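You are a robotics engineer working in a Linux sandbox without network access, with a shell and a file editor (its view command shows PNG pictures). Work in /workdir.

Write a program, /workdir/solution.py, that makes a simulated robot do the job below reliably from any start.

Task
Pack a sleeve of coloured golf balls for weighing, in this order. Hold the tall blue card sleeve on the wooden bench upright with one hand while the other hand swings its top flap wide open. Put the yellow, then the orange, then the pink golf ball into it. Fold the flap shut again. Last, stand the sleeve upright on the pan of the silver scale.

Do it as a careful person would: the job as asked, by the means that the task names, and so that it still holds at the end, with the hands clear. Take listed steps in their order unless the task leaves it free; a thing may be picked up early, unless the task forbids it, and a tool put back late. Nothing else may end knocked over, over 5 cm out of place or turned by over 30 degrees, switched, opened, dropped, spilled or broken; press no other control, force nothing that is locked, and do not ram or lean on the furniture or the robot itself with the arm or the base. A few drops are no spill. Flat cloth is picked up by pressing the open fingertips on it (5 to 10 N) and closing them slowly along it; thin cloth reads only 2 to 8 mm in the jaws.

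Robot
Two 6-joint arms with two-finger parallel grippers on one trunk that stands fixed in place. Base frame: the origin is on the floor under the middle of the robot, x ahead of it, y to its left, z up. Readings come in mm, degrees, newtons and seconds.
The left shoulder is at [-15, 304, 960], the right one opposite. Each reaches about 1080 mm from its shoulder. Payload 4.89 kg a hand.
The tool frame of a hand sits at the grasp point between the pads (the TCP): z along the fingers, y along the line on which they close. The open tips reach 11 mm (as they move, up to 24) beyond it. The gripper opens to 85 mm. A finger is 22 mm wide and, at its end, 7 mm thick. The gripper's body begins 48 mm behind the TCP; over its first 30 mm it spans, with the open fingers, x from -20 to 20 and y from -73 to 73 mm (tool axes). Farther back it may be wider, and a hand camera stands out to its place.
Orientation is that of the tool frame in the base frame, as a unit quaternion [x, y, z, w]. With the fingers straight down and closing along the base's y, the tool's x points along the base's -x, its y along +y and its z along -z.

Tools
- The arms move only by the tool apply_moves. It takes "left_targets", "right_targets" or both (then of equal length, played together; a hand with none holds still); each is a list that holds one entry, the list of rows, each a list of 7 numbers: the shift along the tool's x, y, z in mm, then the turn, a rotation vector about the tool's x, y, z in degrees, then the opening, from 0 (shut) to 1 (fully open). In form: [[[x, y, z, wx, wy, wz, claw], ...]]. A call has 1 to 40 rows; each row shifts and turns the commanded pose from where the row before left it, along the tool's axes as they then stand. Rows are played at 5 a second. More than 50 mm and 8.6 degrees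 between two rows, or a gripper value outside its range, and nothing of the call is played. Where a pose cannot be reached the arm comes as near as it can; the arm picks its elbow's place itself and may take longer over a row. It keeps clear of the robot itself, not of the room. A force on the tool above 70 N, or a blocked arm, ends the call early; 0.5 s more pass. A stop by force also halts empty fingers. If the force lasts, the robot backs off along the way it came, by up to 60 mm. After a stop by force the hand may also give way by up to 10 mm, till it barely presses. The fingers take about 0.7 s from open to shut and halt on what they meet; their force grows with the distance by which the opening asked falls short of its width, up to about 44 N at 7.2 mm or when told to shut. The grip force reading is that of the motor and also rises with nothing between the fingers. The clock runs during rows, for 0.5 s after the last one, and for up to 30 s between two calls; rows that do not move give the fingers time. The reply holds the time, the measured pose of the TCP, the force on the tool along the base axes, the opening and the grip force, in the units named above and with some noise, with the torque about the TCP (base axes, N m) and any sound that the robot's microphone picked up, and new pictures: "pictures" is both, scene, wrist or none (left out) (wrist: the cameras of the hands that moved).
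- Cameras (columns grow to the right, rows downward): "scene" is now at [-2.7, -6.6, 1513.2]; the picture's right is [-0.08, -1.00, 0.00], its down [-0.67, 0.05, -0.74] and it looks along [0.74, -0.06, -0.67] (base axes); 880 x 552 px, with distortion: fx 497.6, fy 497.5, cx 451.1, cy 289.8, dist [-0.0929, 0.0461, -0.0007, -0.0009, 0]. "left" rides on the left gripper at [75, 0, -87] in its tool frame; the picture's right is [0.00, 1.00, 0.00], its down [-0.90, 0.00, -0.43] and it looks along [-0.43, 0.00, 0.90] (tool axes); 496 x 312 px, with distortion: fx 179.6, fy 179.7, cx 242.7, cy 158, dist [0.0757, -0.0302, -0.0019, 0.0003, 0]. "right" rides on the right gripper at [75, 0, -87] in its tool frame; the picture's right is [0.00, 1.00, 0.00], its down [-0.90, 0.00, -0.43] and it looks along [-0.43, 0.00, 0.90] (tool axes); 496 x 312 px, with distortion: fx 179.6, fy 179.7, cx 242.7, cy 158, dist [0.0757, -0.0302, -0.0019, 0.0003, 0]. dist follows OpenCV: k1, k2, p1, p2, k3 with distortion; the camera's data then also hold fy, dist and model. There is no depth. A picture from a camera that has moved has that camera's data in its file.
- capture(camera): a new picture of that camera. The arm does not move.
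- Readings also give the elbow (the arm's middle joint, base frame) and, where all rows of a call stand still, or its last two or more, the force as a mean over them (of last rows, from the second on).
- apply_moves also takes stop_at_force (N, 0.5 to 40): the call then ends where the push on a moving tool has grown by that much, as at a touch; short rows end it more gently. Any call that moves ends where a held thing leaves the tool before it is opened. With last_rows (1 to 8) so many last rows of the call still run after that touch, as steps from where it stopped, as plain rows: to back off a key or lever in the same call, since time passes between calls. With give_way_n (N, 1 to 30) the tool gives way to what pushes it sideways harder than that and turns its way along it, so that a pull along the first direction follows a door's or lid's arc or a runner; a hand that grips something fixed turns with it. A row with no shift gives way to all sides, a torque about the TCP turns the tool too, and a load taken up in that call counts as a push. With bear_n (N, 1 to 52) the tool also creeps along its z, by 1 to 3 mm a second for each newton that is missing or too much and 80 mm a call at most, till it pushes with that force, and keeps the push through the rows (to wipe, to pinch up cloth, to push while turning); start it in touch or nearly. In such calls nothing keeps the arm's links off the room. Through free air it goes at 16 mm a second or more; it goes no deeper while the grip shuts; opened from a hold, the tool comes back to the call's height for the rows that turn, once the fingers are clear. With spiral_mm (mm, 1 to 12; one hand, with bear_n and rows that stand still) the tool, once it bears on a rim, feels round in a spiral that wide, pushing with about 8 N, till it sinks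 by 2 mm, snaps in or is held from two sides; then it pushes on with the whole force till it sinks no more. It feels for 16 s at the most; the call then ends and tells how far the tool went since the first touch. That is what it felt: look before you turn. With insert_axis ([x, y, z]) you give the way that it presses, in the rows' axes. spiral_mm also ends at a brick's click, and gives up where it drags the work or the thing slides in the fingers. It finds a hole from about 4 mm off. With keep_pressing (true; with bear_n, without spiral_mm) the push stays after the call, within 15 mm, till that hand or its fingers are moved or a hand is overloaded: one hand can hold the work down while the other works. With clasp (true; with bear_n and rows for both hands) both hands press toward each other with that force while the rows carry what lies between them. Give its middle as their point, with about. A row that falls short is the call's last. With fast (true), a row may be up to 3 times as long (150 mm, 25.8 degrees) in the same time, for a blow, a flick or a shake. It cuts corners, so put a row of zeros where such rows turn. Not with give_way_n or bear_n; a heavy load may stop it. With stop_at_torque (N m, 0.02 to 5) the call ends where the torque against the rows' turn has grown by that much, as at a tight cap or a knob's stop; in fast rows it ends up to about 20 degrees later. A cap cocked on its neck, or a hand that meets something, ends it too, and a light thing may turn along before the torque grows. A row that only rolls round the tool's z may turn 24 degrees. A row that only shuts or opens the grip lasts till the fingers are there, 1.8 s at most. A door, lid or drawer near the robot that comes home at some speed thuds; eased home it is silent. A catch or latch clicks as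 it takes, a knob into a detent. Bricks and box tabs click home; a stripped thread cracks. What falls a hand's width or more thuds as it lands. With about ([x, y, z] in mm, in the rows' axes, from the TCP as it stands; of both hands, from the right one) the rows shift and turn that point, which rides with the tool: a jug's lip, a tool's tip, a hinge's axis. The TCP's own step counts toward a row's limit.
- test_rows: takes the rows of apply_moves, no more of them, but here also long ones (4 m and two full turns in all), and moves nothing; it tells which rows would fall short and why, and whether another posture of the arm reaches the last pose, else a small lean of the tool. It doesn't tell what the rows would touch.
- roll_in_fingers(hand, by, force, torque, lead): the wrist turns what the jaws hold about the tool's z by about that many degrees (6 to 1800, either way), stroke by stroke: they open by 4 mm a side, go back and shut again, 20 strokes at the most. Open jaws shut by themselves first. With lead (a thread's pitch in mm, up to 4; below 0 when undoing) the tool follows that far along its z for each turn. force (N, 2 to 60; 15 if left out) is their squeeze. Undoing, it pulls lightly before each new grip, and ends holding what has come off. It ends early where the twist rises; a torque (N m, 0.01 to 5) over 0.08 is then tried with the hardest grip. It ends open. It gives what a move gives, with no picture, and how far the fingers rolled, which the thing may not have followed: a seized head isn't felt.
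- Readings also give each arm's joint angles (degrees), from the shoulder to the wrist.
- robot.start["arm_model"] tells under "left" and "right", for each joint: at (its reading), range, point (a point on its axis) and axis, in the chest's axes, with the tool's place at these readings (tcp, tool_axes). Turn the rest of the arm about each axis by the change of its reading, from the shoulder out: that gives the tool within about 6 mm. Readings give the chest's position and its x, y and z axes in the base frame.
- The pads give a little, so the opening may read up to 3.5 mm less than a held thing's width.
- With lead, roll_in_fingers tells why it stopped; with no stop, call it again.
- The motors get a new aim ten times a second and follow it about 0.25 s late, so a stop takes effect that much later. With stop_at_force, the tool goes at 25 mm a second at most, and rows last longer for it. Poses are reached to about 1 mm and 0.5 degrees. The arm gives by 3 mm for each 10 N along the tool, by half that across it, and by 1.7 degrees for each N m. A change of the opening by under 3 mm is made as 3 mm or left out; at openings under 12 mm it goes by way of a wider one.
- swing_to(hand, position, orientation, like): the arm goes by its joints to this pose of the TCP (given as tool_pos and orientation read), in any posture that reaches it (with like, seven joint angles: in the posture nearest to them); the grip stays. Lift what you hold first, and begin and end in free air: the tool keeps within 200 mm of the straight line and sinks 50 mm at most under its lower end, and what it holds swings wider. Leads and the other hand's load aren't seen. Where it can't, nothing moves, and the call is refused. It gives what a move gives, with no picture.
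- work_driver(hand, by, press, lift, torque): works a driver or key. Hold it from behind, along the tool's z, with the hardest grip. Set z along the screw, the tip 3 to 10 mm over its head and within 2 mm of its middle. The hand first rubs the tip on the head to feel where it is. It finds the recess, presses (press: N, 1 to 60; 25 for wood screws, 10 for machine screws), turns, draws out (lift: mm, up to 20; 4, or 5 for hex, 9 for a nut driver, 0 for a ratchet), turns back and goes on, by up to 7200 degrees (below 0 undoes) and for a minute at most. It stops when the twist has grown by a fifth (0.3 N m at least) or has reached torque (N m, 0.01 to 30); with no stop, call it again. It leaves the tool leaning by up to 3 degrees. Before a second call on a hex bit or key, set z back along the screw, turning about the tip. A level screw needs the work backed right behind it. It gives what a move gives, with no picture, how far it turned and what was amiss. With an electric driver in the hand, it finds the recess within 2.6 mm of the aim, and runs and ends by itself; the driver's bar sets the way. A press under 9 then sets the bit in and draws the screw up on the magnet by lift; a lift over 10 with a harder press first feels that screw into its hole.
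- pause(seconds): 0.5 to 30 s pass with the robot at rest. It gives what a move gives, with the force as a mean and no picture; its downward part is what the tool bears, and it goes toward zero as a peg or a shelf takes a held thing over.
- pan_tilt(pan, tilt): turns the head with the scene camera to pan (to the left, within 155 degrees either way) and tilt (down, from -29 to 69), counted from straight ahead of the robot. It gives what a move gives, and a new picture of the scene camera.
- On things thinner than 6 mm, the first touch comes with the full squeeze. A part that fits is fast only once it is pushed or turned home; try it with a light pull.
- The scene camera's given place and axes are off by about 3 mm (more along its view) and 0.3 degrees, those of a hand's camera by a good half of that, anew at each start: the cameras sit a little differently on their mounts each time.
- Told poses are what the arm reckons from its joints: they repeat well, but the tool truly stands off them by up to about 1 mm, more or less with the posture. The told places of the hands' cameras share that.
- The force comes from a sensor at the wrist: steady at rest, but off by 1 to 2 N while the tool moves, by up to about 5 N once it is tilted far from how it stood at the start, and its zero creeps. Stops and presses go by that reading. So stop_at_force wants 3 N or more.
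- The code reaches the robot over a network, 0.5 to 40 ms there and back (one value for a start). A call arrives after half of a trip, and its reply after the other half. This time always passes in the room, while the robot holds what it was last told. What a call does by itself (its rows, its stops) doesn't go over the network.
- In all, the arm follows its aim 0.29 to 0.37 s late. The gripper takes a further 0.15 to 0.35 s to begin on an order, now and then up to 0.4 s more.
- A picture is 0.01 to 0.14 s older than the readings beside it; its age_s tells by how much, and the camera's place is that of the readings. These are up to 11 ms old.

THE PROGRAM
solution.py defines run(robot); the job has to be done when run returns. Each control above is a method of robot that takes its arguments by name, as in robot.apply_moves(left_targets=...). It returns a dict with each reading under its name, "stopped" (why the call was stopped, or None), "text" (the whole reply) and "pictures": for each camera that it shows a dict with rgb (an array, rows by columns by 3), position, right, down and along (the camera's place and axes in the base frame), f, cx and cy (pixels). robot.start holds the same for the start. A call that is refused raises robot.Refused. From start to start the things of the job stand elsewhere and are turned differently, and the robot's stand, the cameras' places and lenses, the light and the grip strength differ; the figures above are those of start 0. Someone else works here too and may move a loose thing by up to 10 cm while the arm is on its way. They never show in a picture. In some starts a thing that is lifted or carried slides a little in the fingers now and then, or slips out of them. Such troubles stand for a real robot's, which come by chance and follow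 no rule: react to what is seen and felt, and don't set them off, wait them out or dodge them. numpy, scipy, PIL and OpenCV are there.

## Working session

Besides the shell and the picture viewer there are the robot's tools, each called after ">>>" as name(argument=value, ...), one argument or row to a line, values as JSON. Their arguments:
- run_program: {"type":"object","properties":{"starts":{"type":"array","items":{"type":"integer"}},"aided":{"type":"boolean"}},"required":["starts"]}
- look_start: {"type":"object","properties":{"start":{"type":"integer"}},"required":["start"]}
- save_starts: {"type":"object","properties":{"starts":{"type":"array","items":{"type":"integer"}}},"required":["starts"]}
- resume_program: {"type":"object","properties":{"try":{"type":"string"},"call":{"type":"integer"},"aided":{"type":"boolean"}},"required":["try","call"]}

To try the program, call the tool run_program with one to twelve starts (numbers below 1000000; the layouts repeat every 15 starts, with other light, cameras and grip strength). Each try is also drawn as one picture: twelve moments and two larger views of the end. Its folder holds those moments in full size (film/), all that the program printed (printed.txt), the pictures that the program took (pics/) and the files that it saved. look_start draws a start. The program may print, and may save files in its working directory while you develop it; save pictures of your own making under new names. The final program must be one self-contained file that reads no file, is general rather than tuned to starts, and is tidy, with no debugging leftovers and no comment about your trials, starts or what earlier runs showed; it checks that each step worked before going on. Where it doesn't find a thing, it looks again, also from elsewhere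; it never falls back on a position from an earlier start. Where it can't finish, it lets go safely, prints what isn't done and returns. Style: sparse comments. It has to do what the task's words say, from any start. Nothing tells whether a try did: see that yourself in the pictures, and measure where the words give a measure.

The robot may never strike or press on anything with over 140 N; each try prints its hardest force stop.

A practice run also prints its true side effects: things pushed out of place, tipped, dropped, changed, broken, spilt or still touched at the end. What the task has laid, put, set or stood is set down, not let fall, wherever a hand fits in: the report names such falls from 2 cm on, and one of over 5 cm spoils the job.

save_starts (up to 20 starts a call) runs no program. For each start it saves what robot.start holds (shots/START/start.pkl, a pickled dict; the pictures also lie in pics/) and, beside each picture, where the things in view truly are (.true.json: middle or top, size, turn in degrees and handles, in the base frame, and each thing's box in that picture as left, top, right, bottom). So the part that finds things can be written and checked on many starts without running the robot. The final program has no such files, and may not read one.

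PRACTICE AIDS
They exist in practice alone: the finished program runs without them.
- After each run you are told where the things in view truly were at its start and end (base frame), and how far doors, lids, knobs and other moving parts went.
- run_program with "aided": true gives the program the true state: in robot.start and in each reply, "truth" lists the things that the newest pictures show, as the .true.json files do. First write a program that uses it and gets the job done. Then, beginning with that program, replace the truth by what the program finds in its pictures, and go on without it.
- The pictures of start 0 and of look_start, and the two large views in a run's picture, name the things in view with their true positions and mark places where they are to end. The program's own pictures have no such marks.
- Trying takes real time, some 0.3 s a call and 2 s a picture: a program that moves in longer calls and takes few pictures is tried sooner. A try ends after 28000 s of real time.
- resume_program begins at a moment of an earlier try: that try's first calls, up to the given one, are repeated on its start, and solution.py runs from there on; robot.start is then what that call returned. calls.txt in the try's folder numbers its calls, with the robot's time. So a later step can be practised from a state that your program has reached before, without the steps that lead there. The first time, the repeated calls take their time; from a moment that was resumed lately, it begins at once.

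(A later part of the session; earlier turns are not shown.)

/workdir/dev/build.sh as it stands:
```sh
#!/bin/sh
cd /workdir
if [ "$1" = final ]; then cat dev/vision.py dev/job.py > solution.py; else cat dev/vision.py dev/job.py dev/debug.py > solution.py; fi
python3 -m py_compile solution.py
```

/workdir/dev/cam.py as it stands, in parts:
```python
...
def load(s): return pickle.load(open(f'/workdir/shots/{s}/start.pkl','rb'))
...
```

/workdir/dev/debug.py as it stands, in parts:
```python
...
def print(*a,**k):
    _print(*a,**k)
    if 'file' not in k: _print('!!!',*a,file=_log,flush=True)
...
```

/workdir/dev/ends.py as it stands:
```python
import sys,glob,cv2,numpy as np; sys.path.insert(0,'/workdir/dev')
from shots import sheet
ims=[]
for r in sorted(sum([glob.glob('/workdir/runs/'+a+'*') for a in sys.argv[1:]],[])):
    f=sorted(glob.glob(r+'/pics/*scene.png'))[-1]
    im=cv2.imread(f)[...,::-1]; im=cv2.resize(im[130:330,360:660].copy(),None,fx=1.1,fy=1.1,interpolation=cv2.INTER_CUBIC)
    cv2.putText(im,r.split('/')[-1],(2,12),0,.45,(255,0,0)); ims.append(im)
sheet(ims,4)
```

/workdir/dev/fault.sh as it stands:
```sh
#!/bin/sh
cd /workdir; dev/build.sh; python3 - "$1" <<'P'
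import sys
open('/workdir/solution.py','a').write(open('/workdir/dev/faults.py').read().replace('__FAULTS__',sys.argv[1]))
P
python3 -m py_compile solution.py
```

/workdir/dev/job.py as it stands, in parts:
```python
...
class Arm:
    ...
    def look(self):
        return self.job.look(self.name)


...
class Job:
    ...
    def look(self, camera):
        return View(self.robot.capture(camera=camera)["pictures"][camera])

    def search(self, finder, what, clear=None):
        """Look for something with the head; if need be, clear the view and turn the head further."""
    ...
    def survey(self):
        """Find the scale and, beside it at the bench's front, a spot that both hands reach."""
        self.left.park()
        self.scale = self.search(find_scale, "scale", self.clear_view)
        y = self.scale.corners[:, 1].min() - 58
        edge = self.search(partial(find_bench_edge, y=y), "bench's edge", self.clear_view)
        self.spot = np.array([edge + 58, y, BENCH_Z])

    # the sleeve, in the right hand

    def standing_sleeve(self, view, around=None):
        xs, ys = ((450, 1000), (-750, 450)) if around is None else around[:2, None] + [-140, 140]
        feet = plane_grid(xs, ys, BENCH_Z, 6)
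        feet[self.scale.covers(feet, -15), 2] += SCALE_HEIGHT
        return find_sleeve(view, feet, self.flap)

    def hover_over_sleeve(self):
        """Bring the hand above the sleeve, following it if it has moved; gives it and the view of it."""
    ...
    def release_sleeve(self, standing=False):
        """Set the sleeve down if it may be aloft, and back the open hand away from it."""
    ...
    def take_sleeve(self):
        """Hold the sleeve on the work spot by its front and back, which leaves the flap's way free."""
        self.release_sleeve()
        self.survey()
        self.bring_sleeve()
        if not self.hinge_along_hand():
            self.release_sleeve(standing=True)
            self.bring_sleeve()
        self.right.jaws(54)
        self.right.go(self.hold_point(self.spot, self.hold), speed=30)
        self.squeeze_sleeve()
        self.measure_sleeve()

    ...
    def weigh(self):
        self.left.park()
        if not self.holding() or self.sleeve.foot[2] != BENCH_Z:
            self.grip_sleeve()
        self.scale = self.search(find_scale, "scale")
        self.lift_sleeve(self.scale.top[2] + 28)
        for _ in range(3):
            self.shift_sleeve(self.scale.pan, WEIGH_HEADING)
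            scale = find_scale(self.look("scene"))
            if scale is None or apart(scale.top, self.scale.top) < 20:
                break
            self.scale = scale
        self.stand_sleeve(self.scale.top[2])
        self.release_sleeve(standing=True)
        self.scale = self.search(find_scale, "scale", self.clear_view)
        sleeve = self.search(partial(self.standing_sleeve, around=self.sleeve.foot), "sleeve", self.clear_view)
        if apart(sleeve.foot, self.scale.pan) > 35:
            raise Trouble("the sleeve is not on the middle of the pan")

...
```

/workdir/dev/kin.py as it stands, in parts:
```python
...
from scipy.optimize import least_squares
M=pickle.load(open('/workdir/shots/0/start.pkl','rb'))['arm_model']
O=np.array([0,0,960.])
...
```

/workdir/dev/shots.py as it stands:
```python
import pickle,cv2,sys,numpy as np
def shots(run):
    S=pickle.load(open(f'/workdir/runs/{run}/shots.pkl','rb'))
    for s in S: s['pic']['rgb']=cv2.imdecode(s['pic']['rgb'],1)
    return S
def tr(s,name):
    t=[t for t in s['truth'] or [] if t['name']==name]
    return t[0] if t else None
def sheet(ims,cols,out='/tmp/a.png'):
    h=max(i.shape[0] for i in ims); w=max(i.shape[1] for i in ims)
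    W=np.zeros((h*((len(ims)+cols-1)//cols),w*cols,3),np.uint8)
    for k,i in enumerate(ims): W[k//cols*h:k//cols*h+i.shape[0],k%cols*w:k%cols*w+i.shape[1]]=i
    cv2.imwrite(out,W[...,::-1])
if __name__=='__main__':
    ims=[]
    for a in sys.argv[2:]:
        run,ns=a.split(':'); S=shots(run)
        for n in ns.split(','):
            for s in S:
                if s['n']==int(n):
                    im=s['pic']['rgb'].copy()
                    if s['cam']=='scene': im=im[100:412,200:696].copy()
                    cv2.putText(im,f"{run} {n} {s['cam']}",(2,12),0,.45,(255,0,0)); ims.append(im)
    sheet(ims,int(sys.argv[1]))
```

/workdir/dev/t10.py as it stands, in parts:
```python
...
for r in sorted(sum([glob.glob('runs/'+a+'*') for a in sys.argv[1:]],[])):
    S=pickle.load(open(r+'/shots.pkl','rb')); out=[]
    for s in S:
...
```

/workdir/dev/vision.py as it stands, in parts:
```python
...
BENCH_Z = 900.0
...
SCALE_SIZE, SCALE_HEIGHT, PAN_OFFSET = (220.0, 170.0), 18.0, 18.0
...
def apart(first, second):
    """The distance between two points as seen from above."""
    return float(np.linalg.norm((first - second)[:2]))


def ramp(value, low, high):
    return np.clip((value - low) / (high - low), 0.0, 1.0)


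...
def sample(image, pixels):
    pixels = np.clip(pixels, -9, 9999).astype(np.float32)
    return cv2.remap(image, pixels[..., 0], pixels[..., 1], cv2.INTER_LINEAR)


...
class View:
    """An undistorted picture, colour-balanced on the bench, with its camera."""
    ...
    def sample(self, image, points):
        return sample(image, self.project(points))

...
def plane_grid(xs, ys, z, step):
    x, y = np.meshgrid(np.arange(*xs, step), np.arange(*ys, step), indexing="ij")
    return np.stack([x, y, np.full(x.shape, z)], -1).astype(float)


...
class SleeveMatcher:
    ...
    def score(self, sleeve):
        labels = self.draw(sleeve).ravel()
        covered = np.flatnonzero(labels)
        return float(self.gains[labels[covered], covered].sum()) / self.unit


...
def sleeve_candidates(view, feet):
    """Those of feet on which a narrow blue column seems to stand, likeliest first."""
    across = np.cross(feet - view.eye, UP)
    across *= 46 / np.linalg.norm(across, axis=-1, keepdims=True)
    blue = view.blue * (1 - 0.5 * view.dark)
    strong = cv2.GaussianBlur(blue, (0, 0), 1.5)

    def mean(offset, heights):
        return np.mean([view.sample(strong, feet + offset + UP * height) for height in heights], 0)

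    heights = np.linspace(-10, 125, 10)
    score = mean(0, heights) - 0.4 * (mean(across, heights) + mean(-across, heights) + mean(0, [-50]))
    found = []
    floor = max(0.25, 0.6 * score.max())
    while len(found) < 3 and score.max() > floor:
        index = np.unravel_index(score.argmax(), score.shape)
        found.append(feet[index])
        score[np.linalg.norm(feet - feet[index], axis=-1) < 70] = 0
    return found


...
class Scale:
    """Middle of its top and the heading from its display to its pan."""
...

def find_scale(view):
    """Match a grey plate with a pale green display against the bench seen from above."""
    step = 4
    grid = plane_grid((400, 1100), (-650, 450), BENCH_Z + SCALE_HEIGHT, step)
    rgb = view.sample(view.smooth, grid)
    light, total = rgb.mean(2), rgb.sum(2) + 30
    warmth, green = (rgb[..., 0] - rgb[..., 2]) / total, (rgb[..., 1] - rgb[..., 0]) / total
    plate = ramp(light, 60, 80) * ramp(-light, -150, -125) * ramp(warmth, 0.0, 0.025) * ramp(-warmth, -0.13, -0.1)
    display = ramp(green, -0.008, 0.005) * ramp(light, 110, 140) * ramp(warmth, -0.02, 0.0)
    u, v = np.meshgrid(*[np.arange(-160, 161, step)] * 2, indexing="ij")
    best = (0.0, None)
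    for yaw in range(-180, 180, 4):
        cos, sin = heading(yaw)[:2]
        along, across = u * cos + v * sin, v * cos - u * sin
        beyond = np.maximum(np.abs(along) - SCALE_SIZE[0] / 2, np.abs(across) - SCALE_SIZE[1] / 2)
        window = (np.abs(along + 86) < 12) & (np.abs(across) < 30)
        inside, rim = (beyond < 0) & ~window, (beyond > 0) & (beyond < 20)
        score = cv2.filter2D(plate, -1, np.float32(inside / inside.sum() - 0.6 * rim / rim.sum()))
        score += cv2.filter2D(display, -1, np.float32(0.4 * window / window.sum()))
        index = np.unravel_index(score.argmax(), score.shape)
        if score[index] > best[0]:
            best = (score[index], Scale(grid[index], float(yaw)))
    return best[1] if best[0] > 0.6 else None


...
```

>>> run_program(
  starts=[2001,2002,2003],
  aided=true,
)

```text
start 2001: the program ran to its end; ended at 202 s after 124 calls; force stops 0; side effects: none; picture: runs/032_start2001/film.png
truly, at the start (base frame, mm): ball sleeve middle [640.0, -376.0, 966.0], turned 100.0 degrees; sleeve end flap middle [644.0, -375.0, 1052.0], turned to 44.8 degrees (shut 0.0, open 150.0); golf ball middle [619.0, 28.0, 935.0], turned -100.0 degrees; golf ball middle [619.0, 130.0, 935.0], turned -110.0 degrees; golf ball middle [619.0, 233.0, 935.0], turned -79.0 degrees; kitchen scale pan top [708.0, -170.0, 918.0], turned -90.0 degrees; golf ball middle [670.0, 79.0, 935.0], turned -107.0 degrees; kitchen scale tare button middle [604.0, -225.0, 919.0], slid to -0.0 (shut 0.0, open 2.0)
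truly, at the end (base frame, mm): ball sleeve middle [705.0, -168.0, 984.0], turned -120.0 degrees; sleeve end flap middle [709.0, -170.0, 1051.0], turned to -0.0 degrees (shut 0.0, open 150.0); kitchen scale pan top [708.0, -170.0, 918.0], turned -90.0 degrees; kitchen scale tare button middle [604.0, -225.0, 919.0], slid to -0.0 (shut 0.0, open 2.0); kitchen scale middle [690.0, -170.0, 909.0], turned -90.0 degrees; ink pad middle [795.0, -325.0, 908.0], turned -90.0 degrees; rubber stamp middle [770.0, -430.0, 939.0], turned -99.0 degrees; tester lever middle [725.0, 580.0, 1183.0], turned to -0.0 degrees (shut 0.0, open 55.0); label printer power button middle [891.0, -99.0, 983.0], slid to -0.0 (shut 0.0, open 2.0); sphere case hook middle [603.0, 444.0, 930.0], turned to 0.0 degrees (shut 0.0, open 60.0); sphere case lid middle [648.0, 410.0, 957.0], turned to -0.0 degrees (shut 0.0, open 110.0); marker pen middle [930.0, -300.0, 909.0], turned 102.0 degrees; golf ball middle [722.0, 27.0, 935.0], turned -113.0 degrees; reference sphere case middle [650.0, 410.0, 915.0], turned 90.0 degrees; golf ball middle [671.0, 78.0, 935.0], turned -108.0 degrees; tester ram middle [770.0, 630.0, 1058.0], slid to -0.0 (shut 0.0, open 34.0)
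truly, parts that move: sleeve end flap turns from 0 (shut) to 150 (open) degrees: 44.8 at the start, -0 to 150 on the way, -0 at the end; kitchen scale tare button slides from 0 (shut) to 2 (open) mm: -0 at the start, -0 to -0 on the way, -0 at the end; tester lever turns from 0 (shut) to 55 (open) degrees: -0 at the start, -0 to -0 on the way, -0 at the end; sphere case hook turns from 0 (shut) to 60 (open) degrees: 0 at the start, 0 to 0 on the way, 0 at the end; sphere case lid turns from 0 (shut) to 110 (open) degrees: -0 at the start, -0 to -0 on the way, -0 at the end; tester ram slides from 0 (shut) to 34 (open) mm: -0 at the start, -0 to -0 on the way, -0 at the end; right test bench drawer slides from 0 (shut) to 415 (open) mm: 0 at the start, 0 to 0 on the way, 0 at the end; label printer power button slides from 0 (shut) to 2 (open) mm: -0 at the start, -0 to -0 on the way, -0 at the end

start 2002: the program ran to its end; ended at 176 s after 109 calls; force stops 0; side effects: none; picture: runs/032_start2002/film.png
truly, at the start (base frame, mm): ball sleeve middle [672.0, -301.0, 966.0], turned 42.0 degrees; sleeve end flap middle [675.0, -304.0, 1052.0], turned to 44.8 degrees (shut 0.0, open 150.0); golf ball middle [669.0, 127.0, 935.0], turned -100.0 degrees; golf ball middle [669.0, 230.0, 935.0], turned -110.0 degrees; golf ball middle [669.0, 333.0, 935.0], turned -79.0 degrees; kitchen scale pan top [758.0, -70.0, 918.0], turned -90.0 degrees
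truly, at the end (base frame, mm): ball sleeve middle [761.0, -73.0, 984.0], turned 60.0 degrees; sleeve end flap middle [758.0, -71.0, 1051.0], turned to -0.0 degrees (shut 0.0, open 150.0); kitchen scale pan top [758.0, -70.0, 918.0], turned -90.0 degrees; kitchen scale tare button middle [654.0, -125.0, 919.0], slid to -0.0 (shut 0.0, open 2.0); kitchen scale middle [740.0, -70.0, 909.0], turned -90.0 degrees; ink pad middle [845.0, -225.0, 908.0], turned -90.0 degrees; rubber stamp middle [820.0, -330.0, 939.0], turned -99.0 degrees; label printer power button middle [940.0, 0.0, 983.0], slid to -0.0 (shut 0.0, open 2.0); marker pen middle [980.0, -200.0, 909.0], turned 102.0 degrees; golf ball middle [772.0, 127.0, 935.0], turned -112.0 degrees; sphere case hook middle [653.0, 544.0, 930.0], turned to 0.0 degrees (shut 0.0, open 60.0); sphere case lid middle [698.0, 510.0, 957.0], turned to -0.0 degrees (shut 0.0, open 110.0); golf ball middle [720.0, 179.0, 935.0], turned -107.0 degrees; tester lever middle [775.0, 680.0, 1183.0], turned to -0.0 degrees (shut 0.0, open 55.0); reference sphere case middle [700.0, 510.0, 915.0], turned 90.0 degrees; label printer middle [1030.0, 29.0, 965.0], turned -94.0 degrees
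truly, parts that move: sleeve end flap turns from 0 (shut) to 150 (open) degrees: 44.8 at the start, -0 to 150 on the way, -0 at the end; sphere case hook turns from 0 (shut) to 60 (open) degrees: 0 at the start, 0 to 0 on the way, 0 at the end; sphere case lid turns from 0 (shut) to 110 (open) degrees: -0 at the start, -0 to -0 on the way, -0 at the end; tester lever turns from 0 (shut) to 55 (open) degrees: -0 at the start, -0 to -0 on the way, -0 at the end; kitchen scale tare button slides from 0 (shut) to 2 (open) mm: -0 at the start, -0 to -0 on the way, -0 at the end; right test bench drawer slides from 0 (shut) to 415 (open) mm: 0 at the start, 0 to 0 on the way, 0 at the end; label printer power button slides from 0 (shut) to 2 (open) mm: -0 at the start, -0 to -0 on the way, -0 at the end; left test bench drawer slides from 0 (shut) to 415 (open) mm: 0 at the start, 0 to 0 on the way, 0 at the end

start 2003: the program ran to its end; ended at 183 s after 113 calls; force stops 0; side effects: none; picture: runs/032_start2003/film.png
truly, at the start (base frame, mm): ball sleeve middle [576.0, -361.0, 966.0], turned 25.0 degrees; sleeve end flap middle [578.0, -364.0, 1052.0], turned to 44.8 degrees (shut 0.0, open 150.0); golf ball middle [619.0, 28.0, 935.0], turned -100.0 degrees; golf ball middle [619.0, 130.0, 935.0], turned -110.0 degrees; golf ball middle [619.0, 233.0, 935.0], turned -79.0 degrees; kitchen scale pan top [708.0, -170.0, 918.0], turned -90.0 degrees; golf ball middle [670.0, 79.0, 935.0], turned -107.0 degrees; kitchen scale tare button middle [604.0, -225.0, 919.0], slid to -0.0 (shut 0.0, open 2.0); golf ball middle [670.0, 182.0, 935.0], turned -82.0 degrees; blue sample tray middle [670.0, 130.0, 910.0], turned 90.0 degrees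; golf ball middle [721.0, 28.0, 935.0], turned -112.0 degrees
truly, at the end (base frame, mm): ball sleeve middle [711.0, -157.0, 984.0], turned 60.0 degrees; sleeve end flap middle [708.0, -155.0, 1051.0], turned to -0.0 degrees (shut 0.0, open 150.0); kitchen scale pan top [708.0, -170.0, 918.0], turned -90.0 degrees; tester lever middle [725.0, 580.0, 1183.0], turned to -0.0 degrees (shut 0.0, open 55.0); sphere case hook middle [603.0, 444.0, 930.0], turned to 0.0 degrees (shut 0.0, open 60.0); sphere case lid middle [648.0, 410.0, 957.0], turned to -0.0 degrees (shut 0.0, open 110.0); reference sphere case middle [650.0, 410.0, 915.0], turned 90.0 degrees; tester ram middle [770.0, 630.0, 1058.0], slid to -0.0 (shut 0.0, open 34.0)
truly, parts that move: sleeve end flap turns from 0 (shut) to 150 (open) degrees: 44.8 at the start, -0 to 148.8 on the way, -0 at the end; kitchen scale tare button slides from 0 (shut) to 2 (open) mm: -0 at the start, -0 to -0 on the way, -0 at the end; tester lever turns from 0 (shut) to 55 (open) degrees: -0 at the start, -0 to -0 on the way, -0 at the end; sphere case hook turns from 0 (shut) to 60 (open) degrees: 0 at the start, 0 to 0 on the way, 0 at the end; sphere case lid turns from 0 (shut) to 110 (open) degrees: -0 at the start, -0 to -0 on the way, -0 at the end; tester ram slides from 0 (shut) to 34 (open) mm: -0 at the start, -0 to -0 on the way, -0 at the end; right test bench drawer slides from 0 (shut) to 415 (open) mm: 0 at the start, 0 to 0 on the way, 0 at the end; label printer power button slides from 0 (shut) to 2 (open) mm: -0 at the start, -0 to -0 on the way, -0 at the end
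```

```bash
cd /workdir; python3 dev/an.py 032; cat runs/032_*/printed.txt; python3 dev/ends.py 032
```

```text
032_start2001 46.5/8.6 46.5/7.8 46.5/8.6 flap 150.0 5.0 | 59 jaws<drop_ball thud
032_start2002 46.1/8.8 46.3/7.5 flap 150.0 0.0 | 
032_start2003 46.4/9.3 46.4/8.8 flap 150.0 5.0 | 100 sleeve slid -40
```

View /workdir/runs/032_start2003/film.png

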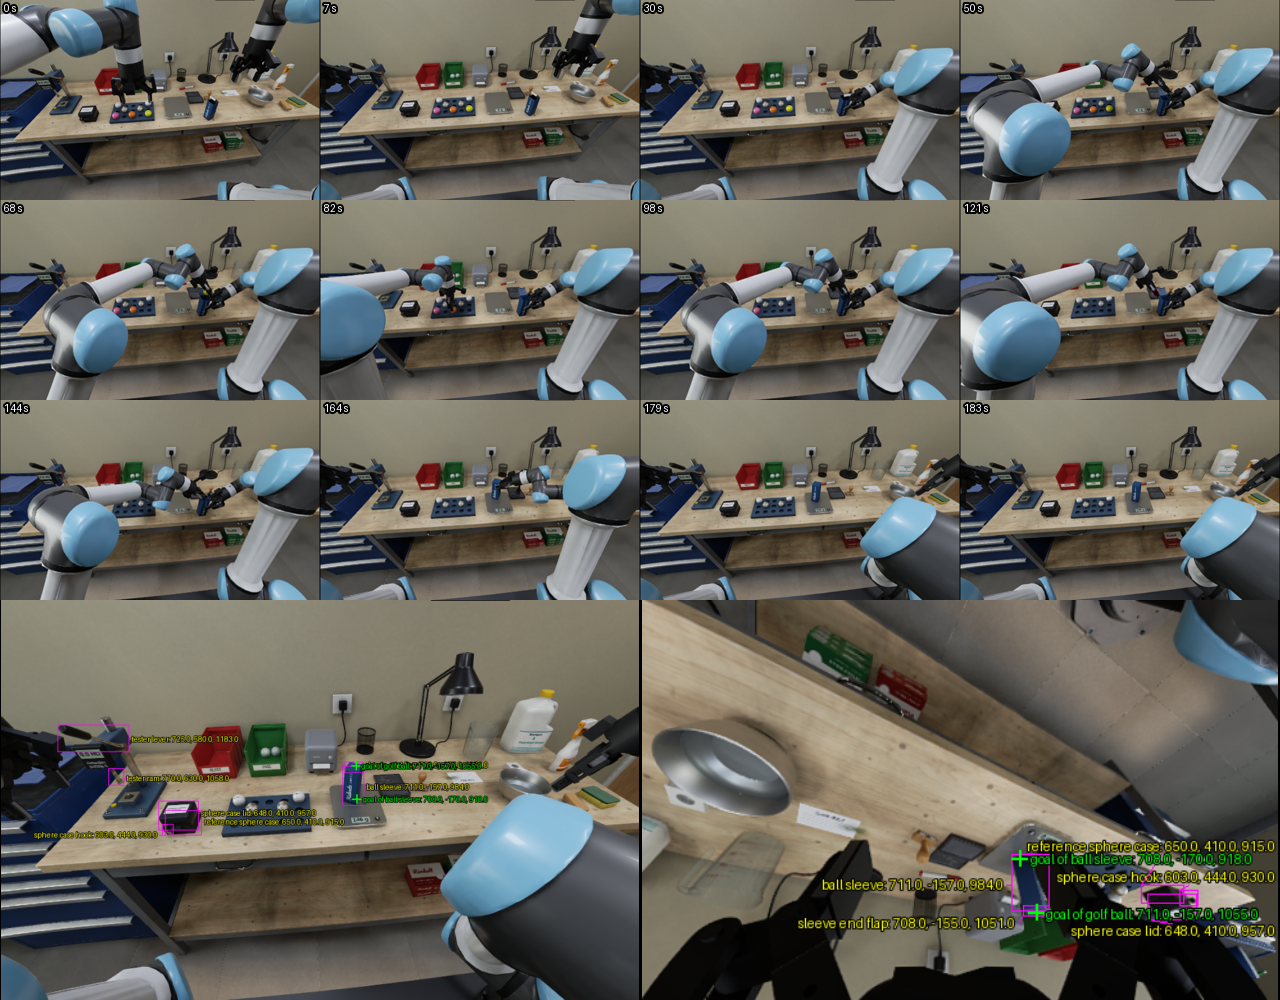

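```bash
cd /workdir; grep -n -A22 '^96 ' runs/032_start2003/log.txt | cut -c1-260; echo; grep -B3 -A3 thud runs/032_start2001/log.txt | cut -c1-260
```

```text
119:96 148.9 view_sleeve<shut_flap left [572.1, -280.7, 1118.0] F[0.1, 0.1, 0.0] w84.8/0.1 j7 144.4   S[576.0, -304.0, 967.0] y98.0 t0 FLAP -0.0
120-97 None view_sleeve<shut_flap capture {'camera': 'left'}   S[576.0, -304.0, 967.0] y98.0 t0 FLAP -0.0
121-      flap_angle [] -> 5.0
122-98 153.3 park<weigh left [398.4, 469.6, 1227.6] F[0.4, -0.7, 0.5] w84.8/0.1 j7 58.5   S[576.0, -304.0, 967.0] y98.0 t0 FLAP -0.0
123-99 154.3 search<weigh pan_tilt {'pan': -5, 'tilt': 42}   S[576.0, -304.0, 967.0] y98.0 t0 FLAP -0.0
124-      find_scale [] -> Scale(top=array([ 688., -162.,  918.]), yaw=0.0)
125-100 156.8 lift_sleeve<weigh right [577.1, -315.7, 1019.7] F[3.6, -2.2, -4.8] w46.8/10.9 j7 -141.7   S[575.0, -298.0, 973.0] y98.0 t1 FLAP -0.0 B[575.0, -298.0, 929.0] B[576.0, -297.0, 971.0] B[574.0, -298.0, 1014.0]
126-101 None lift_sleeve<weigh capture {'camera': 'right'}   S[575.0, -298.0, 973.0] y98.0 t1 FLAP -0.0
127-      foot_level [] -> 913.0
128-102 158.5 lift_sleeve<weigh right [576.8, -315.4, 1052.3] F[3.7, -1.9, -4.9] w46.8/10.4 j7 -141.7   S[575.0, -298.0, 1005.0] y98.0 t1 FLAP -0.0
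129-103 163.8 shift_sleeve<weigh right [700.4, -172.2, 1052.7] F[3.0, -4.0, -5.2] w46.8/11.2 j7 -49.9   S[711.0, -157.0, 1006.0] y60.0 t0 FLAP -0.0
130-104 None weigh capture {'camera': 'scene'}   S[711.0, -157.0, 1006.0] y60.0 t0 FLAP -0.0
131-      find_scale [] -> None
132-105 167.5 touch<stand_sleeve right [700.7, -172.0, 1031.3] F[3.4, -3.4, -3.2] w46.8/11.3 j7 -49.8 ["stopped in row 13 (right hand): the force on the tool changed by as much as was asked; the commanded pose now lies on the row's line, as far along as the to
133-106 169.0 jaws<release_sleeve right [700.6, -171.9, 1031.4] F[3.4, -3.5, -3.1] w54.4/0.1 j7 -50.1   S[711.0, -157.0, 984.0] y60.0 t0 FLAP -0.0
134-107 170.7 jaws<release_sleeve right [700.6, -171.9, 1031.4] F[3.1, -3.5, -3.3] w85.2/0.1 j7 -50.1   S[711.0, -157.0, 984.0] y60.0 t0 FLAP -0.0
135-108 173.6 release_sleeve<weigh right [635.0, -284.1, 1181.2] F[3.3, -3.1, -3.8] w85.2/0.0 j7 -74.3   S[711.0, -157.0, 984.0] y60.0 t0 FLAP -0.0
136-109 174.6 search<weigh pan_tilt {'pan': -5, 'tilt': 42}   S[711.0, -157.0, 984.0] y60.0 t0 FLAP -0.0
137-      find_scale [] -> None
138-110 177.7 park<clear_view right [400.0, -560.5, 1200.2] F[0.4, -1.0, -0.6] w85.2/0.1 j7 -88.6   S[711.0, -157.0, 984.0] y60.0 t0 FLAP -0.0
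139-111 178.7 search<weigh pan_tilt {'pan': -5, 'tilt': 42}   S[711.0, -157.0, 984.0] y60.0 t0 FLAP -0.0
140-      find_scale [] -> None
141-112 180.6 search<weigh pan_tilt {'pan': -30, 'tilt': 38}   S[711.0, -157.0, 984.0] y60.0 t0 FLAP -0.0

56 None drop_ball<put_ball capture {'camera': 'left'}   S[573.0, -312.0, 967.0] y-82.0 t0 FLAP 150.0
57 97.2 drop_ball<put_ball left [572.9, -310.2, 1083.3] F[-0.5, 0.5, 2.3] w42.5/22.4 j7 143.8   S[573.0, -312.0, 967.0] y-82.0 t0 FLAP 150.0 B[573.0, -314.0, 1078.0]
58 98.8 touch<drop_ball left [572.7, -310.2, 1062.9] F[-0.3, 0.4, 2.2] w42.5/22.7 j7 143.8   S[573.0, -312.0, 967.0] y-82.0 t0 FLAP 150.0 B[573.0, -314.0, 1057.0]
59 100.1 jaws<drop_ball left [572.7, -310.2, 1062.9] F[-0.3, 0.2, 2.8] w51.5/0.2 j7 143.8 ['heard: thud']  S[573.0, -312.0, 967.0] y-82.0 t0 FLAP 149.9 B[573.0, -312.0, 923.0]
60 101.4 drop_ball<put_ball left [572.9, -310.4, 1082.5] F[-0.3, 0.0, 2.7] w51.5/0.0 j7 143.8   S[573.0, -312.0, 967.0] y-82.0 t0 FLAP 149.9
61 102.4 ball_on_top<put_ball left [572.7, -306.2, 1103.8] F[0.0, -0.1, 2.4] w85.2/0.1 j7 143.5   S[573.0, -312.0, 967.0] y-82.0 t0 FLAP 150.0
62 None ball_on_top<put_ball capture {'camera': 'left'}   S[573.0, -312.0, 967.0] y-82.0 t0 FLAP 150.0
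```

```bash
cd /workdir; tail -8 runs/032_start2003/log.txt | cut -c1-260; grep -c 'find_scale \[\] -> None' runs/0[12]*_*/log.txt runs/03*/log.txt | grep -v ':0'; python3 dev/shots.py 2 032_start2003:2,99,109,111
```

```text
      find_scale [] -> None
110 177.7 park<clear_view right [400.0, -560.5, 1200.2] F[0.4, -1.0, -0.6] w85.2/0.1 j7 -88.6   S[711.0, -157.0, 984.0] y60.0 t0 FLAP -0.0
111 178.7 search<weigh pan_tilt {'pan': -5, 'tilt': 42}   S[711.0, -157.0, 984.0] y60.0 t0 FLAP -0.0
      find_scale [] -> None
112 180.6 search<weigh pan_tilt {'pan': -30, 'tilt': 38}   S[711.0, -157.0, 984.0] y60.0 t0 FLAP -0.0
      find_scale [] -> Scale(top=array([ 688., -166.,  918.]), yaw=0.0)
113 182.6 search<weigh pan_tilt {'pan': -5, 'tilt': 42}   S[711.0, -157.0, 984.0] y60.0 t0 FLAP -0.0
      find_sleeve [] -> Sleeve(foot=array([ 707.3, -149.4,  918. ]), yaw=np.float64(60.31056755531117), flap=0.0, fit=np.float64(0.8874930635524938))
runs/028_start1009/log.txt:6
runs/032_start2003/log.txt:3
```

View /tmp/a.png

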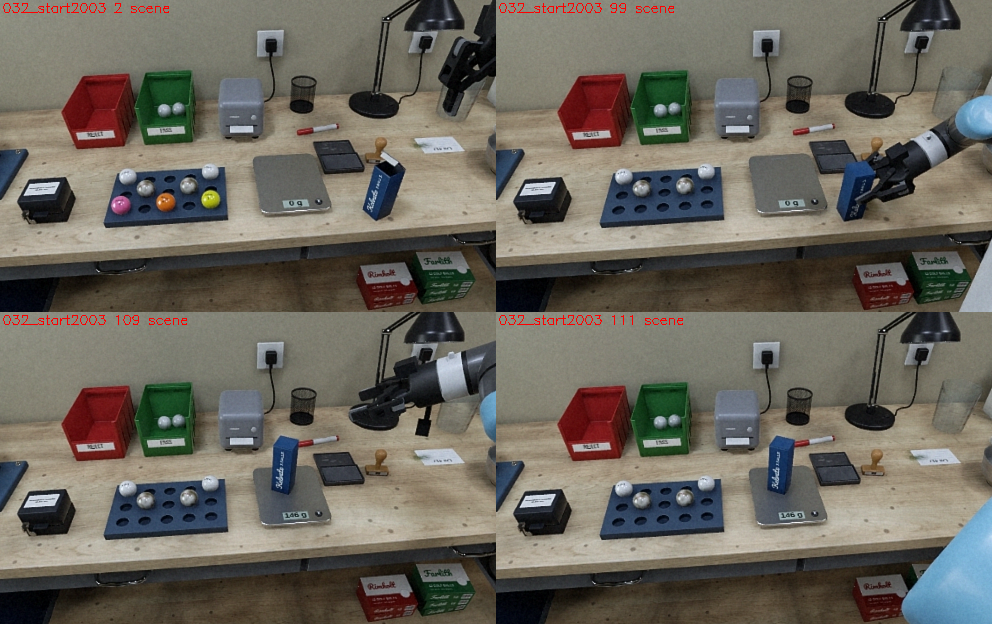

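```bash
cd /workdir; ls shots | wc -l; cat > dev/t11.py <<'E'
import sys,glob,pickle,re,os
import numpy as np, cv2
src=open('/workdir/dev/vision.py').read()
src=src.replace("return best[1] if best[0] > 0.6 else None","return best")
src=re.sub(r"return best\[1\] if best\[0\] > [0-9.]+ else None","return best",src)
V={'__name__':'__main__'}; exec(src,V)
from multiprocessing import Pool
def items():
    for d in sorted(glob.glob('/workdir/shots/*'),key=lambda s:int(s.split('/')[-1])):
        yield ('s',d)
    for d in sorted(glob.glob('/workdir/runs/0[1-9]*_*/shots.pkl')):
        yield ('r',d)
def one(it):
    k,d=it; out=[]
    if k=='s':
        st=pickle.load(open(d+'/start.pkl','rb')); n=int(d.split('/')[-1])
        pics=[('start',st['pictures']['scene'])]
    else:
        n=int(re.search(r'start(\d+)',d).group(1)); pics=[]
        for s in pickle.load(open(d,'rb')):
            if s['cam']=='scene' and ('survey' in s['where'] or 'weigh' in s['where']):
                p=dict(s['pic']); p['rgb']=cv2.imdecode(p['rgb'],1); pics.append((f"{s['n']}{s['where'][-1][:1]}",p))
    for name,p in pics:
        sc,S=V['find_scale'](V['View'](p))
        out.append((k,d,n,name,float(sc),S.top.tolist(),S.yaw))
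    return out
if __name__=='__main__':
    with Pool(os.cpu_count()) as P: R=sum(P.map(one,list(items())),[])
    pickle.dump(R,open('/tmp/scale.pkl','wb'))
    R.sort(key=lambda r:r[4])
    print(len(R))
    for r in R[:45]: print(r[1][9:].replace('/shots.pkl',''),r[3],round(r[4],2),r[5],r[6])
    print(np.percentile([r[4] for r in R],[1,5,25,50,75,100]))
E
nproc; time python3 dev/t11.py
```

```text
75
2
317
runs/028_start1009 143w 0.35 [704.0, -94.0, 918.0] -32.0
runs/028_start1009 145w 0.39 [1020.0, 226.0, 918.0] 168.0
runs/028_start1009 144w 0.4 [1024.0, 222.0, 918.0] 168.0
runs/028_start1009 142w 0.4 [1024.0, 226.0, 918.0] 176.0
runs/028_start1009 135w 0.4 [1092.0, 142.0, 918.0] -92.0
runs/028_start1009 140w 0.4 [1020.0, 222.0, 918.0] 168.0
runs/028_start1009 146w 0.41 [1020.0, 222.0, 918.0] 168.0
runs/028_start1009 153w 0.41 [1072.0, -626.0, 918.0] 44.0
runs/028_start1009 163w 0.41 [1024.0, 226.0, 918.0] 168.0
runs/028_start1009 160w 0.44 [1092.0, -538.0, 918.0] 96.0
runs/032_start2003 109w 0.54 [688.0, -166.0, 918.0] 0.0
runs/032_start2003 104w 0.59 [688.0, -166.0, 918.0] 0.0
runs/032_start2003 111w 0.6 [688.0, -166.0, 918.0] 0.0
runs/032_start2003 113w 0.6 [688.0, -166.0, 918.0] 0.0
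runs/032_start2003 112w 0.62 [688.0, -166.0, 918.0] 0.0
runs/028_start1009 133w 0.64 [716.0, -30.0, 918.0] 16.0
runs/025_start1015 126w 0.64 [744.0, -66.0, 918.0] 0.0
runs/032_start2001 124w 0.64 [688.0, -170.0, 918.0] 0.0
runs/032_start2001 123w 0.64 [688.0, -170.0, 918.0] 0.0
runs/025_start1015 125w 0.65 [744.0, -66.0, 918.0] 0.0
runs/013_start10 108w 0.69 [748.0, -70.0, 918.0] 0.0
runs/014_start37 108w 0.69 [744.0, -66.0, 918.0] 0.0
runs/013_start13 107w 0.7 [784.0, -114.0, 918.0] 0.0
runs/012_start3 107w 0.73 [740.0, -174.0, 918.0] 0.0
runs/013_start8 107w 0.73 [696.0, -170.0, 918.0] 0.0
runs/026_start31337 124w 0.75 [700.0, -118.0, 918.0] 0.0
runs/026_start31337 123w 0.75 [700.0, -118.0, 918.0] 0.0
runs/014_start48 107w 0.76 [736.0, -170.0, 918.0] 0.0
runs/012_start5 108w 0.76 [688.0, -66.0, 918.0] 0.0
runs/026_start77777 123w 0.77 [696.0, -118.0, 918.0] 0.0
runs/026_start31337 118w 0.77 [700.0, -118.0, 918.0] 0.0
runs/026_start77777 124w 0.78 [696.0, -118.0, 918.0] 0.0
runs/026_start1018 125w 0.8 [792.0, -114.0, 918.0] 0.0
runs/026_start1018 124w 0.8 [792.0, -114.0, 918.0] 0.0
runs/012_start4 107w 0.81 [692.0, -118.0, 918.0] 0.0
runs/025_start1015 120w 0.81 [744.0, -66.0, 918.0] 0.0
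runs/014_start22 108w 0.81 [744.0, -70.0, 918.0] 0.0
runs/032_start2002 109w 0.81 [744.0, -70.0, 918.0] 0.0
runs/013_start9 108w 0.81 [692.0, -122.0, 918.0] 0.0
runs/032_start2002 108w 0.81 [744.0, -70.0, 918.0] 0.0
runs/013_start15 107w 0.82 [740.0, -122.0, 918.0] 0.0
runs/024_start0 125w 0.82 [736.0, -118.0, 918.0] 0.0
runs/024_start0 126w 0.82 [736.0, -118.0, 918.0] 0.0
runs/012_start0 107w 0.82 [736.0, -118.0, 918.0] 0.0
runs/013_start16 125w 0.82 [696.0, -70.0, 918.0] 0.0
[0.39871149 0.6401415  0.92705733 1.11858892 1.16538322 1.22617483]
real	1m36.276s
user	2m54.234s
sys	0m4.643s
```

```bash
cd /workdir; cat > /tmp/q.py <<'E'
import pickle,numpy as np
R=pickle.load(open('/tmp/scale.pkl','rb'))
S=sorted([r for r in R if not r[3].endswith('w')],key=lambda r:r[4])
for r in S[:15]: print(r[1][9:].replace('/shots.pkl',''),r[3],round(r[4],2),r[5],r[6])
for r in R:
    if '2003' in r[1] or '2001' in r[1] or '1015' in r[1]: print(r[1][9:].replace('/shots.pkl',''),r[3],round(r[4],2),r[5],r[6])
E
python3 /tmp/q.py
cat > /tmp/f.py <<'E'
import sys,pickle,numpy as np,cv2
V={'__name__':'__main__'}; exec(open('/workdir/dev/vision.py').read(),V)
globals().update({k:v for k,v in V.items() if not k.startswith('__')})
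rows=[]
for run,n in [('032_start2003',2),('032_start2003',109),('032_start2001',124),('025_start1015',126),('028_start1009',145),('032_start2002',109)]:
    s=[s for s in pickle.load(open(f'/workdir/runs/{run}/shots.pkl','rb')) if s['n']==n][0]
    p=dict(s['pic']); p['rgb']=cv2.imdecode(p['rgb'],1); view=View(p)
    grid = plane_grid((400, 1100), (-650, 450), BENCH_Z + SCALE_HEIGHT, 4)
    rgb = view.sample(view.smooth, grid)
    light, total = rgb.mean(2), rgb.sum(2) + 30
    warmth, green = (rgb[..., 0] - rgb[..., 2]) / total, (rgb[..., 1] - rgb[..., 0]) / total
    plate = ramp(light, 60, 80) * ramp(-light, -150, -125) * ramp(warmth, 0.0, 0.025) * ramp(-warmth, -0.13, -0.1)
    display = ramp(green, -0.008, 0.005) * ramp(light, 110, 140) * ramp(warmth, -0.02, 0.0)
    g=lambda a:np.repeat((a*255)[...,None],3,2)
    rows.append(np.hstack([np.clip(rgb,0,255)[::-1,::-1,::-1],g(plate)[::-1,::-1],g(display)[::-1,::-1]]))
cv2.imwrite('/tmp/a.png',np.vstack(rows).astype(np.uint8))
E
python3 /tmp/f.py
```

```text
shots/52 start 0.86 [740.0, -66.0, 918.0] 0.0
runs/032_start2002 2t 0.95 [744.0, -70.0, 918.0] 0.0
runs/032_start2002 3t 0.96 [744.0, -70.0, 918.0] 0.0
shots/71 start 0.96 [748.0, -170.0, 918.0] 0.0
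shots/45 start 0.96 [736.0, -114.0, 918.0] 0.0
shots/67 start 0.98 [740.0, -70.0, 918.0] 0.0
shots/31 start 0.99 [696.0, -70.0, 918.0] 0.0
shots/12 start 0.99 [788.0, -122.0, 918.0] 0.0
shots/69 start 1.0 [684.0, -118.0, 918.0] 0.0
shots/36 start 1.02 [692.0, -166.0, 918.0] 0.0
runs/014_start71 3s 1.03 [748.0, -170.0, 918.0] 0.0
runs/014_start71 2s 1.03 [748.0, -170.0, 918.0] 0.0
shots/74 start 1.03 [792.0, -122.0, 918.0] 0.0
runs/018_start0 68t 1.04 [736.0, -118.0, 918.0] 0.0
runs/026_start123456 3t 1.04 [684.0, -162.0, 918.0] 0.0
runs/025_start1015 2t 1.17 [744.0, -66.0, 918.0] 0.0
runs/025_start1015 3t 1.16 [744.0, -66.0, 918.0] 0.0
runs/025_start1015 116w 1.16 [744.0, -66.0, 918.0] 0.0
runs/025_start1015 120w 0.81 [744.0, -66.0, 918.0] 0.0
runs/025_start1015 125w 0.65 [744.0, -66.0, 918.0] 0.0
runs/025_start1015 126w 0.64 [744.0, -66.0, 918.0] 0.0
runs/032_start2001 2t 1.13 [688.0, -166.0, 918.0] 0.0
runs/032_start2001 3t 1.13 [688.0, -166.0, 918.0] 0.0
runs/032_start2001 114w 1.15 [688.0, -166.0, 918.0] 0.0
runs/032_start2001 118w 0.83 [688.0, -166.0, 918.0] 0.0
runs/032_start2001 123w 0.64 [688.0, -170.0, 918.0] 0.0
runs/032_start2001 124w 0.64 [688.0, -170.0, 918.0] 0.0
runs/032_start2003 2t 1.12 [688.0, -162.0, 918.0] 0.0
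runs/032_start2003 3t 1.12 [688.0, -162.0, 918.0] 0.0
runs/032_start2003 99w 1.07 [688.0, -162.0, 918.0] 0.0
runs/032_start2003 104w 0.59 [688.0, -166.0, 918.0] 0.0
runs/032_start2003 109w 0.54 [688.0, -166.0, 918.0] 0.0
runs/032_start2003 111w 0.6 [688.0, -166.0, 918.0] 0.0
runs/032_start2003 112w 0.62 [688.0, -166.0, 918.0] 0.0
runs/032_start2003 113w 0.6 [688.0, -166.0, 918.0] 0.0
```

View /tmp/a.png

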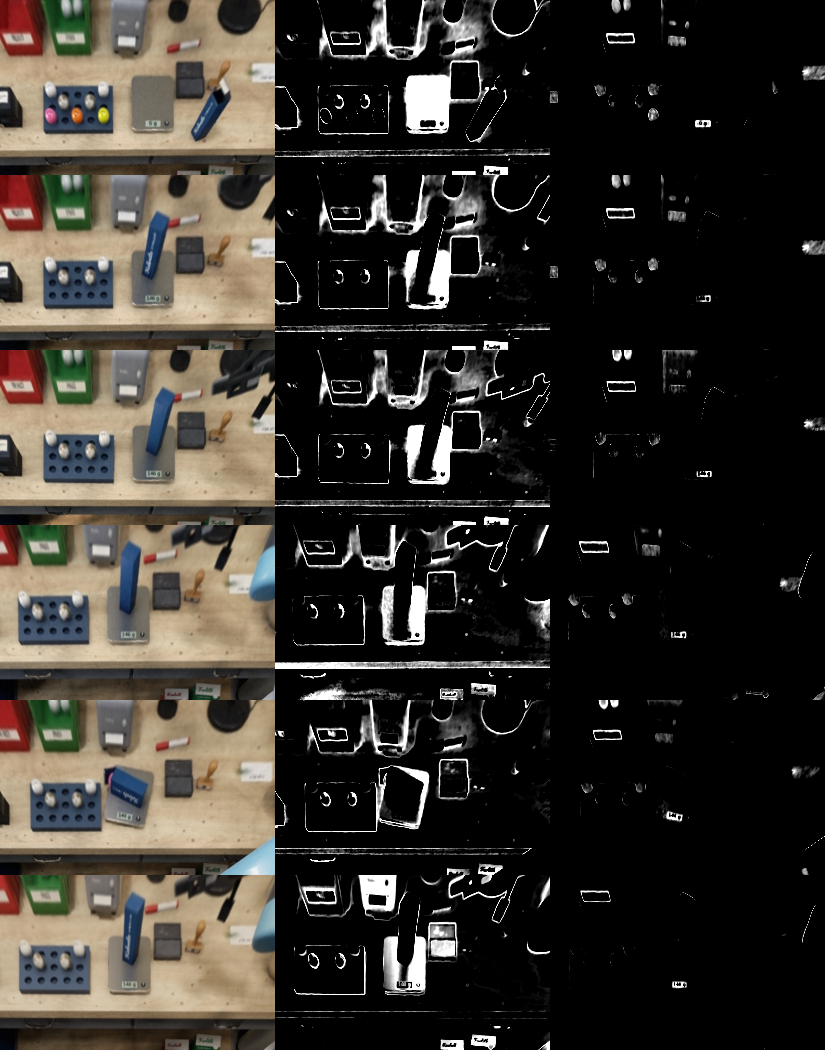

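```bash
cd /workdir; cp dev/vision.py dev/vision_v2.py; cp dev/job.py dev/job_v2.py; python3 - <<'E'
p='/workdir/dev/vision.py'; s=open(p).read()
s=s.replace('''def find_scale(view):
    """Match a grey plate with a pale green display against the bench seen from above."""
    step = 4
    grid = plane_grid((400, 1100), (-650, 450), BENCH_Z + SCALE_HEIGHT, step)
''','''def find_scale(view, around=None):
    """Match a grey plate with a pale green display; near around, it may be partly hidden."""
    step = 4
    grid = plane_grid((400, 1100), (-650, 450), BENCH_Z + SCALE_HEIGHT, step)
    allowed = around is None or np.linalg.norm(grid - around, axis=2) < 150
''')
s=s.replace('''        index = np.unravel_index(score.argmax(), score.shape)
        if score[index] > best[0]:
            best = (score[index], Scale(grid[index], float(yaw)))
    return best[1] if best[0] > 0.6 else None''','''        index = np.unravel_index((score * allowed).argmax(), score.shape)
        if score[index] > best[0]:
            best = (score[index], Scale(grid[index], float(yaw)))
    return best[1] if best[0] > (0.6 if around is None else 0.4) else None''')
open(p,'w').write(s)
p='/workdir/dev/job.py'; s=open(p).read()
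s=s.replace('''        self.scale = self.search(find_scale, "scale")
        self.lift_sleeve''','''        self.scale = self.search(self.same_scale, "scale")
        self.lift_sleeve''')
s=s.replace('''            scale = find_scale(self.look("scene"))''','''            scale = self.same_scale(self.look("scene"))''')
s=s.replace('''        self.release_sleeve(standing=True)
        self.scale = self.search(find_scale, "scale", self.clear_view)''','''        self.release_sleeve(standing=True)
        self.scale = self.search(self.same_scale, "scale", self.clear_view)''')
s=s.replace('''    # the sleeve, in the right hand
''','''    def same_scale(self, view):
        return find_scale(view, self.scale.top) or find_scale(view)

    # the sleeve, in the right hand
''')
open(p,'w').write(s)
E
diff dev/job.py dev/job_v2.py
cat > dev/t12.py <<'E'
# how large is the best false match within 150 mm when the scale is painted out / shifted?
import pickle,glob,re,numpy as np,cv2,os
src=open('/workdir/dev/vision.py').read().replace("return best[1] if best[0] > (0.6 if around is None else 0.4) else None","return best")
V={'__name__':'__main__'}; exec(src,V)
from multiprocessing import Pool
def one(d):
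    out=[]; first=None
    for s in pickle.load(open(d,'rb')):
        if s['cam']=='scene' and ('survey' in s['where'] or 'weigh' in s['where']):
            p=dict(s['pic']); p['rgb']=cv2.imdecode(p['rgb'],1); v=V['View'](p)
            if first is None: first=V['find_scale'](v)[1]; continue
            if 'weigh' not in s['where']: continue
            sc,S=V['find_scale'](v,first.top+[60,-60,0])
            out.append((d[14:-10],s['n'],round(float(sc),2),round(V['apart'](S.pan,first.pan)),S.yaw-first.yaw))
    return out
if __name__=='__main__':
    with Pool(2) as P: R=sum(P.map(one,sorted(glob.glob('/workdir/runs/02[4-6]_*/shots.pkl')+glob.glob('/workdir/runs/032*/shots.pkl'))),[])
    print(len(R),'max err',max(r[3] for r in R),'min score',min(r[2] for r in R)); print([r for r in R if r[3]>6 or r[4]])
E
time python3 dev/t12.py
```

```text
160,162d159
<     def same_scale(self, view):
<         return find_scale(view, self.scale.top) or find_scale(view)
< 
450c447
<         self.scale = self.search(self.same_scale, "scale")
---
>         self.scale = self.search(find_scale, "scale")
454c451
<             scale = self.same_scale(self.look("scene"))
---
>             scale = find_scale(self.look("scene"))
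460c457
<         self.scale = self.search(self.same_scale, "scale", self.clear_view)
---
>         self.scale = self.search(find_scale, "scale", self.clear_view)
70 max err 4 min score 0.54
[]
real	0m30.039s
user	0m50.511s
sys	0m0.949s
```

```bash
cd /workdir; cp dev/vision_v2.py dev/vision.py; python3 - <<'E'
p='/workdir/dev/vision.py'; s=open(p).read()
s=s.replace('''def find_scale(view):
    """Match a grey plate with a pale green display against the bench seen from above."""
''','''def find_scale(view, around=None):
    """Match a grey plate with a pale green display; near around, it may be partly hidden."""
''')
s=s.replace('''    best = (0.0, None)
    for yaw in range(-180, 180, 4):''','''    matches = []
    for yaw in range(-180, 180, 4):''')
s=s.replace('''        if score[index] > best[0]:
            best = (score[index], Scale(grid[index], float(yaw)))
    return best[1] if best[0] > 0.6 else None''','''        matches.append((score[index], Scale(grid[index], float(yaw))))
    fit, scale = max(matches, key=lambda match: match[0])
    expected = around is not None and apart(scale.top, around) < 150
    return scale if fit > (0.4 if expected else 0.6) else None''')
open(p,'w').write(s)
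p='/workdir/dev/job.py'; s=open(p).read()
s=s.replace('''        return find_scale(view, self.scale.top) or find_scale(view)''','''        return find_scale(view, self.scale.top)''')
open(p,'w').write(s)
E
diff dev/vision.py dev/vision_v2.py; dev/fault.sh "dict(carry=[0,0.75],ball=[0.62,0,0.75])"
```

```text
419,420c419,420
< def find_scale(view, around=None):
<     """Match a grey plate with a pale green display; near around, it may be partly hidden."""
---
> def find_scale(view):
>     """Match a grey plate with a pale green display against the bench seen from above."""
429c429
<     matches = []
---
>     best = (0.0, None)
439,442c439,441
<         matches.append((score[index], Scale(grid[index], float(yaw))))
<     fit, scale = max(matches, key=lambda match: match[0])
<     expected = around is not None and apart(scale.top, around) < 150
<     return scale if fit > (0.4 if expected else 0.6) else None
---
>         if score[index] > best[0]:
>             best = (score[index], Scale(grid[index], float(yaw)))
>     return best[1] if best[0] > 0.6 else None
```

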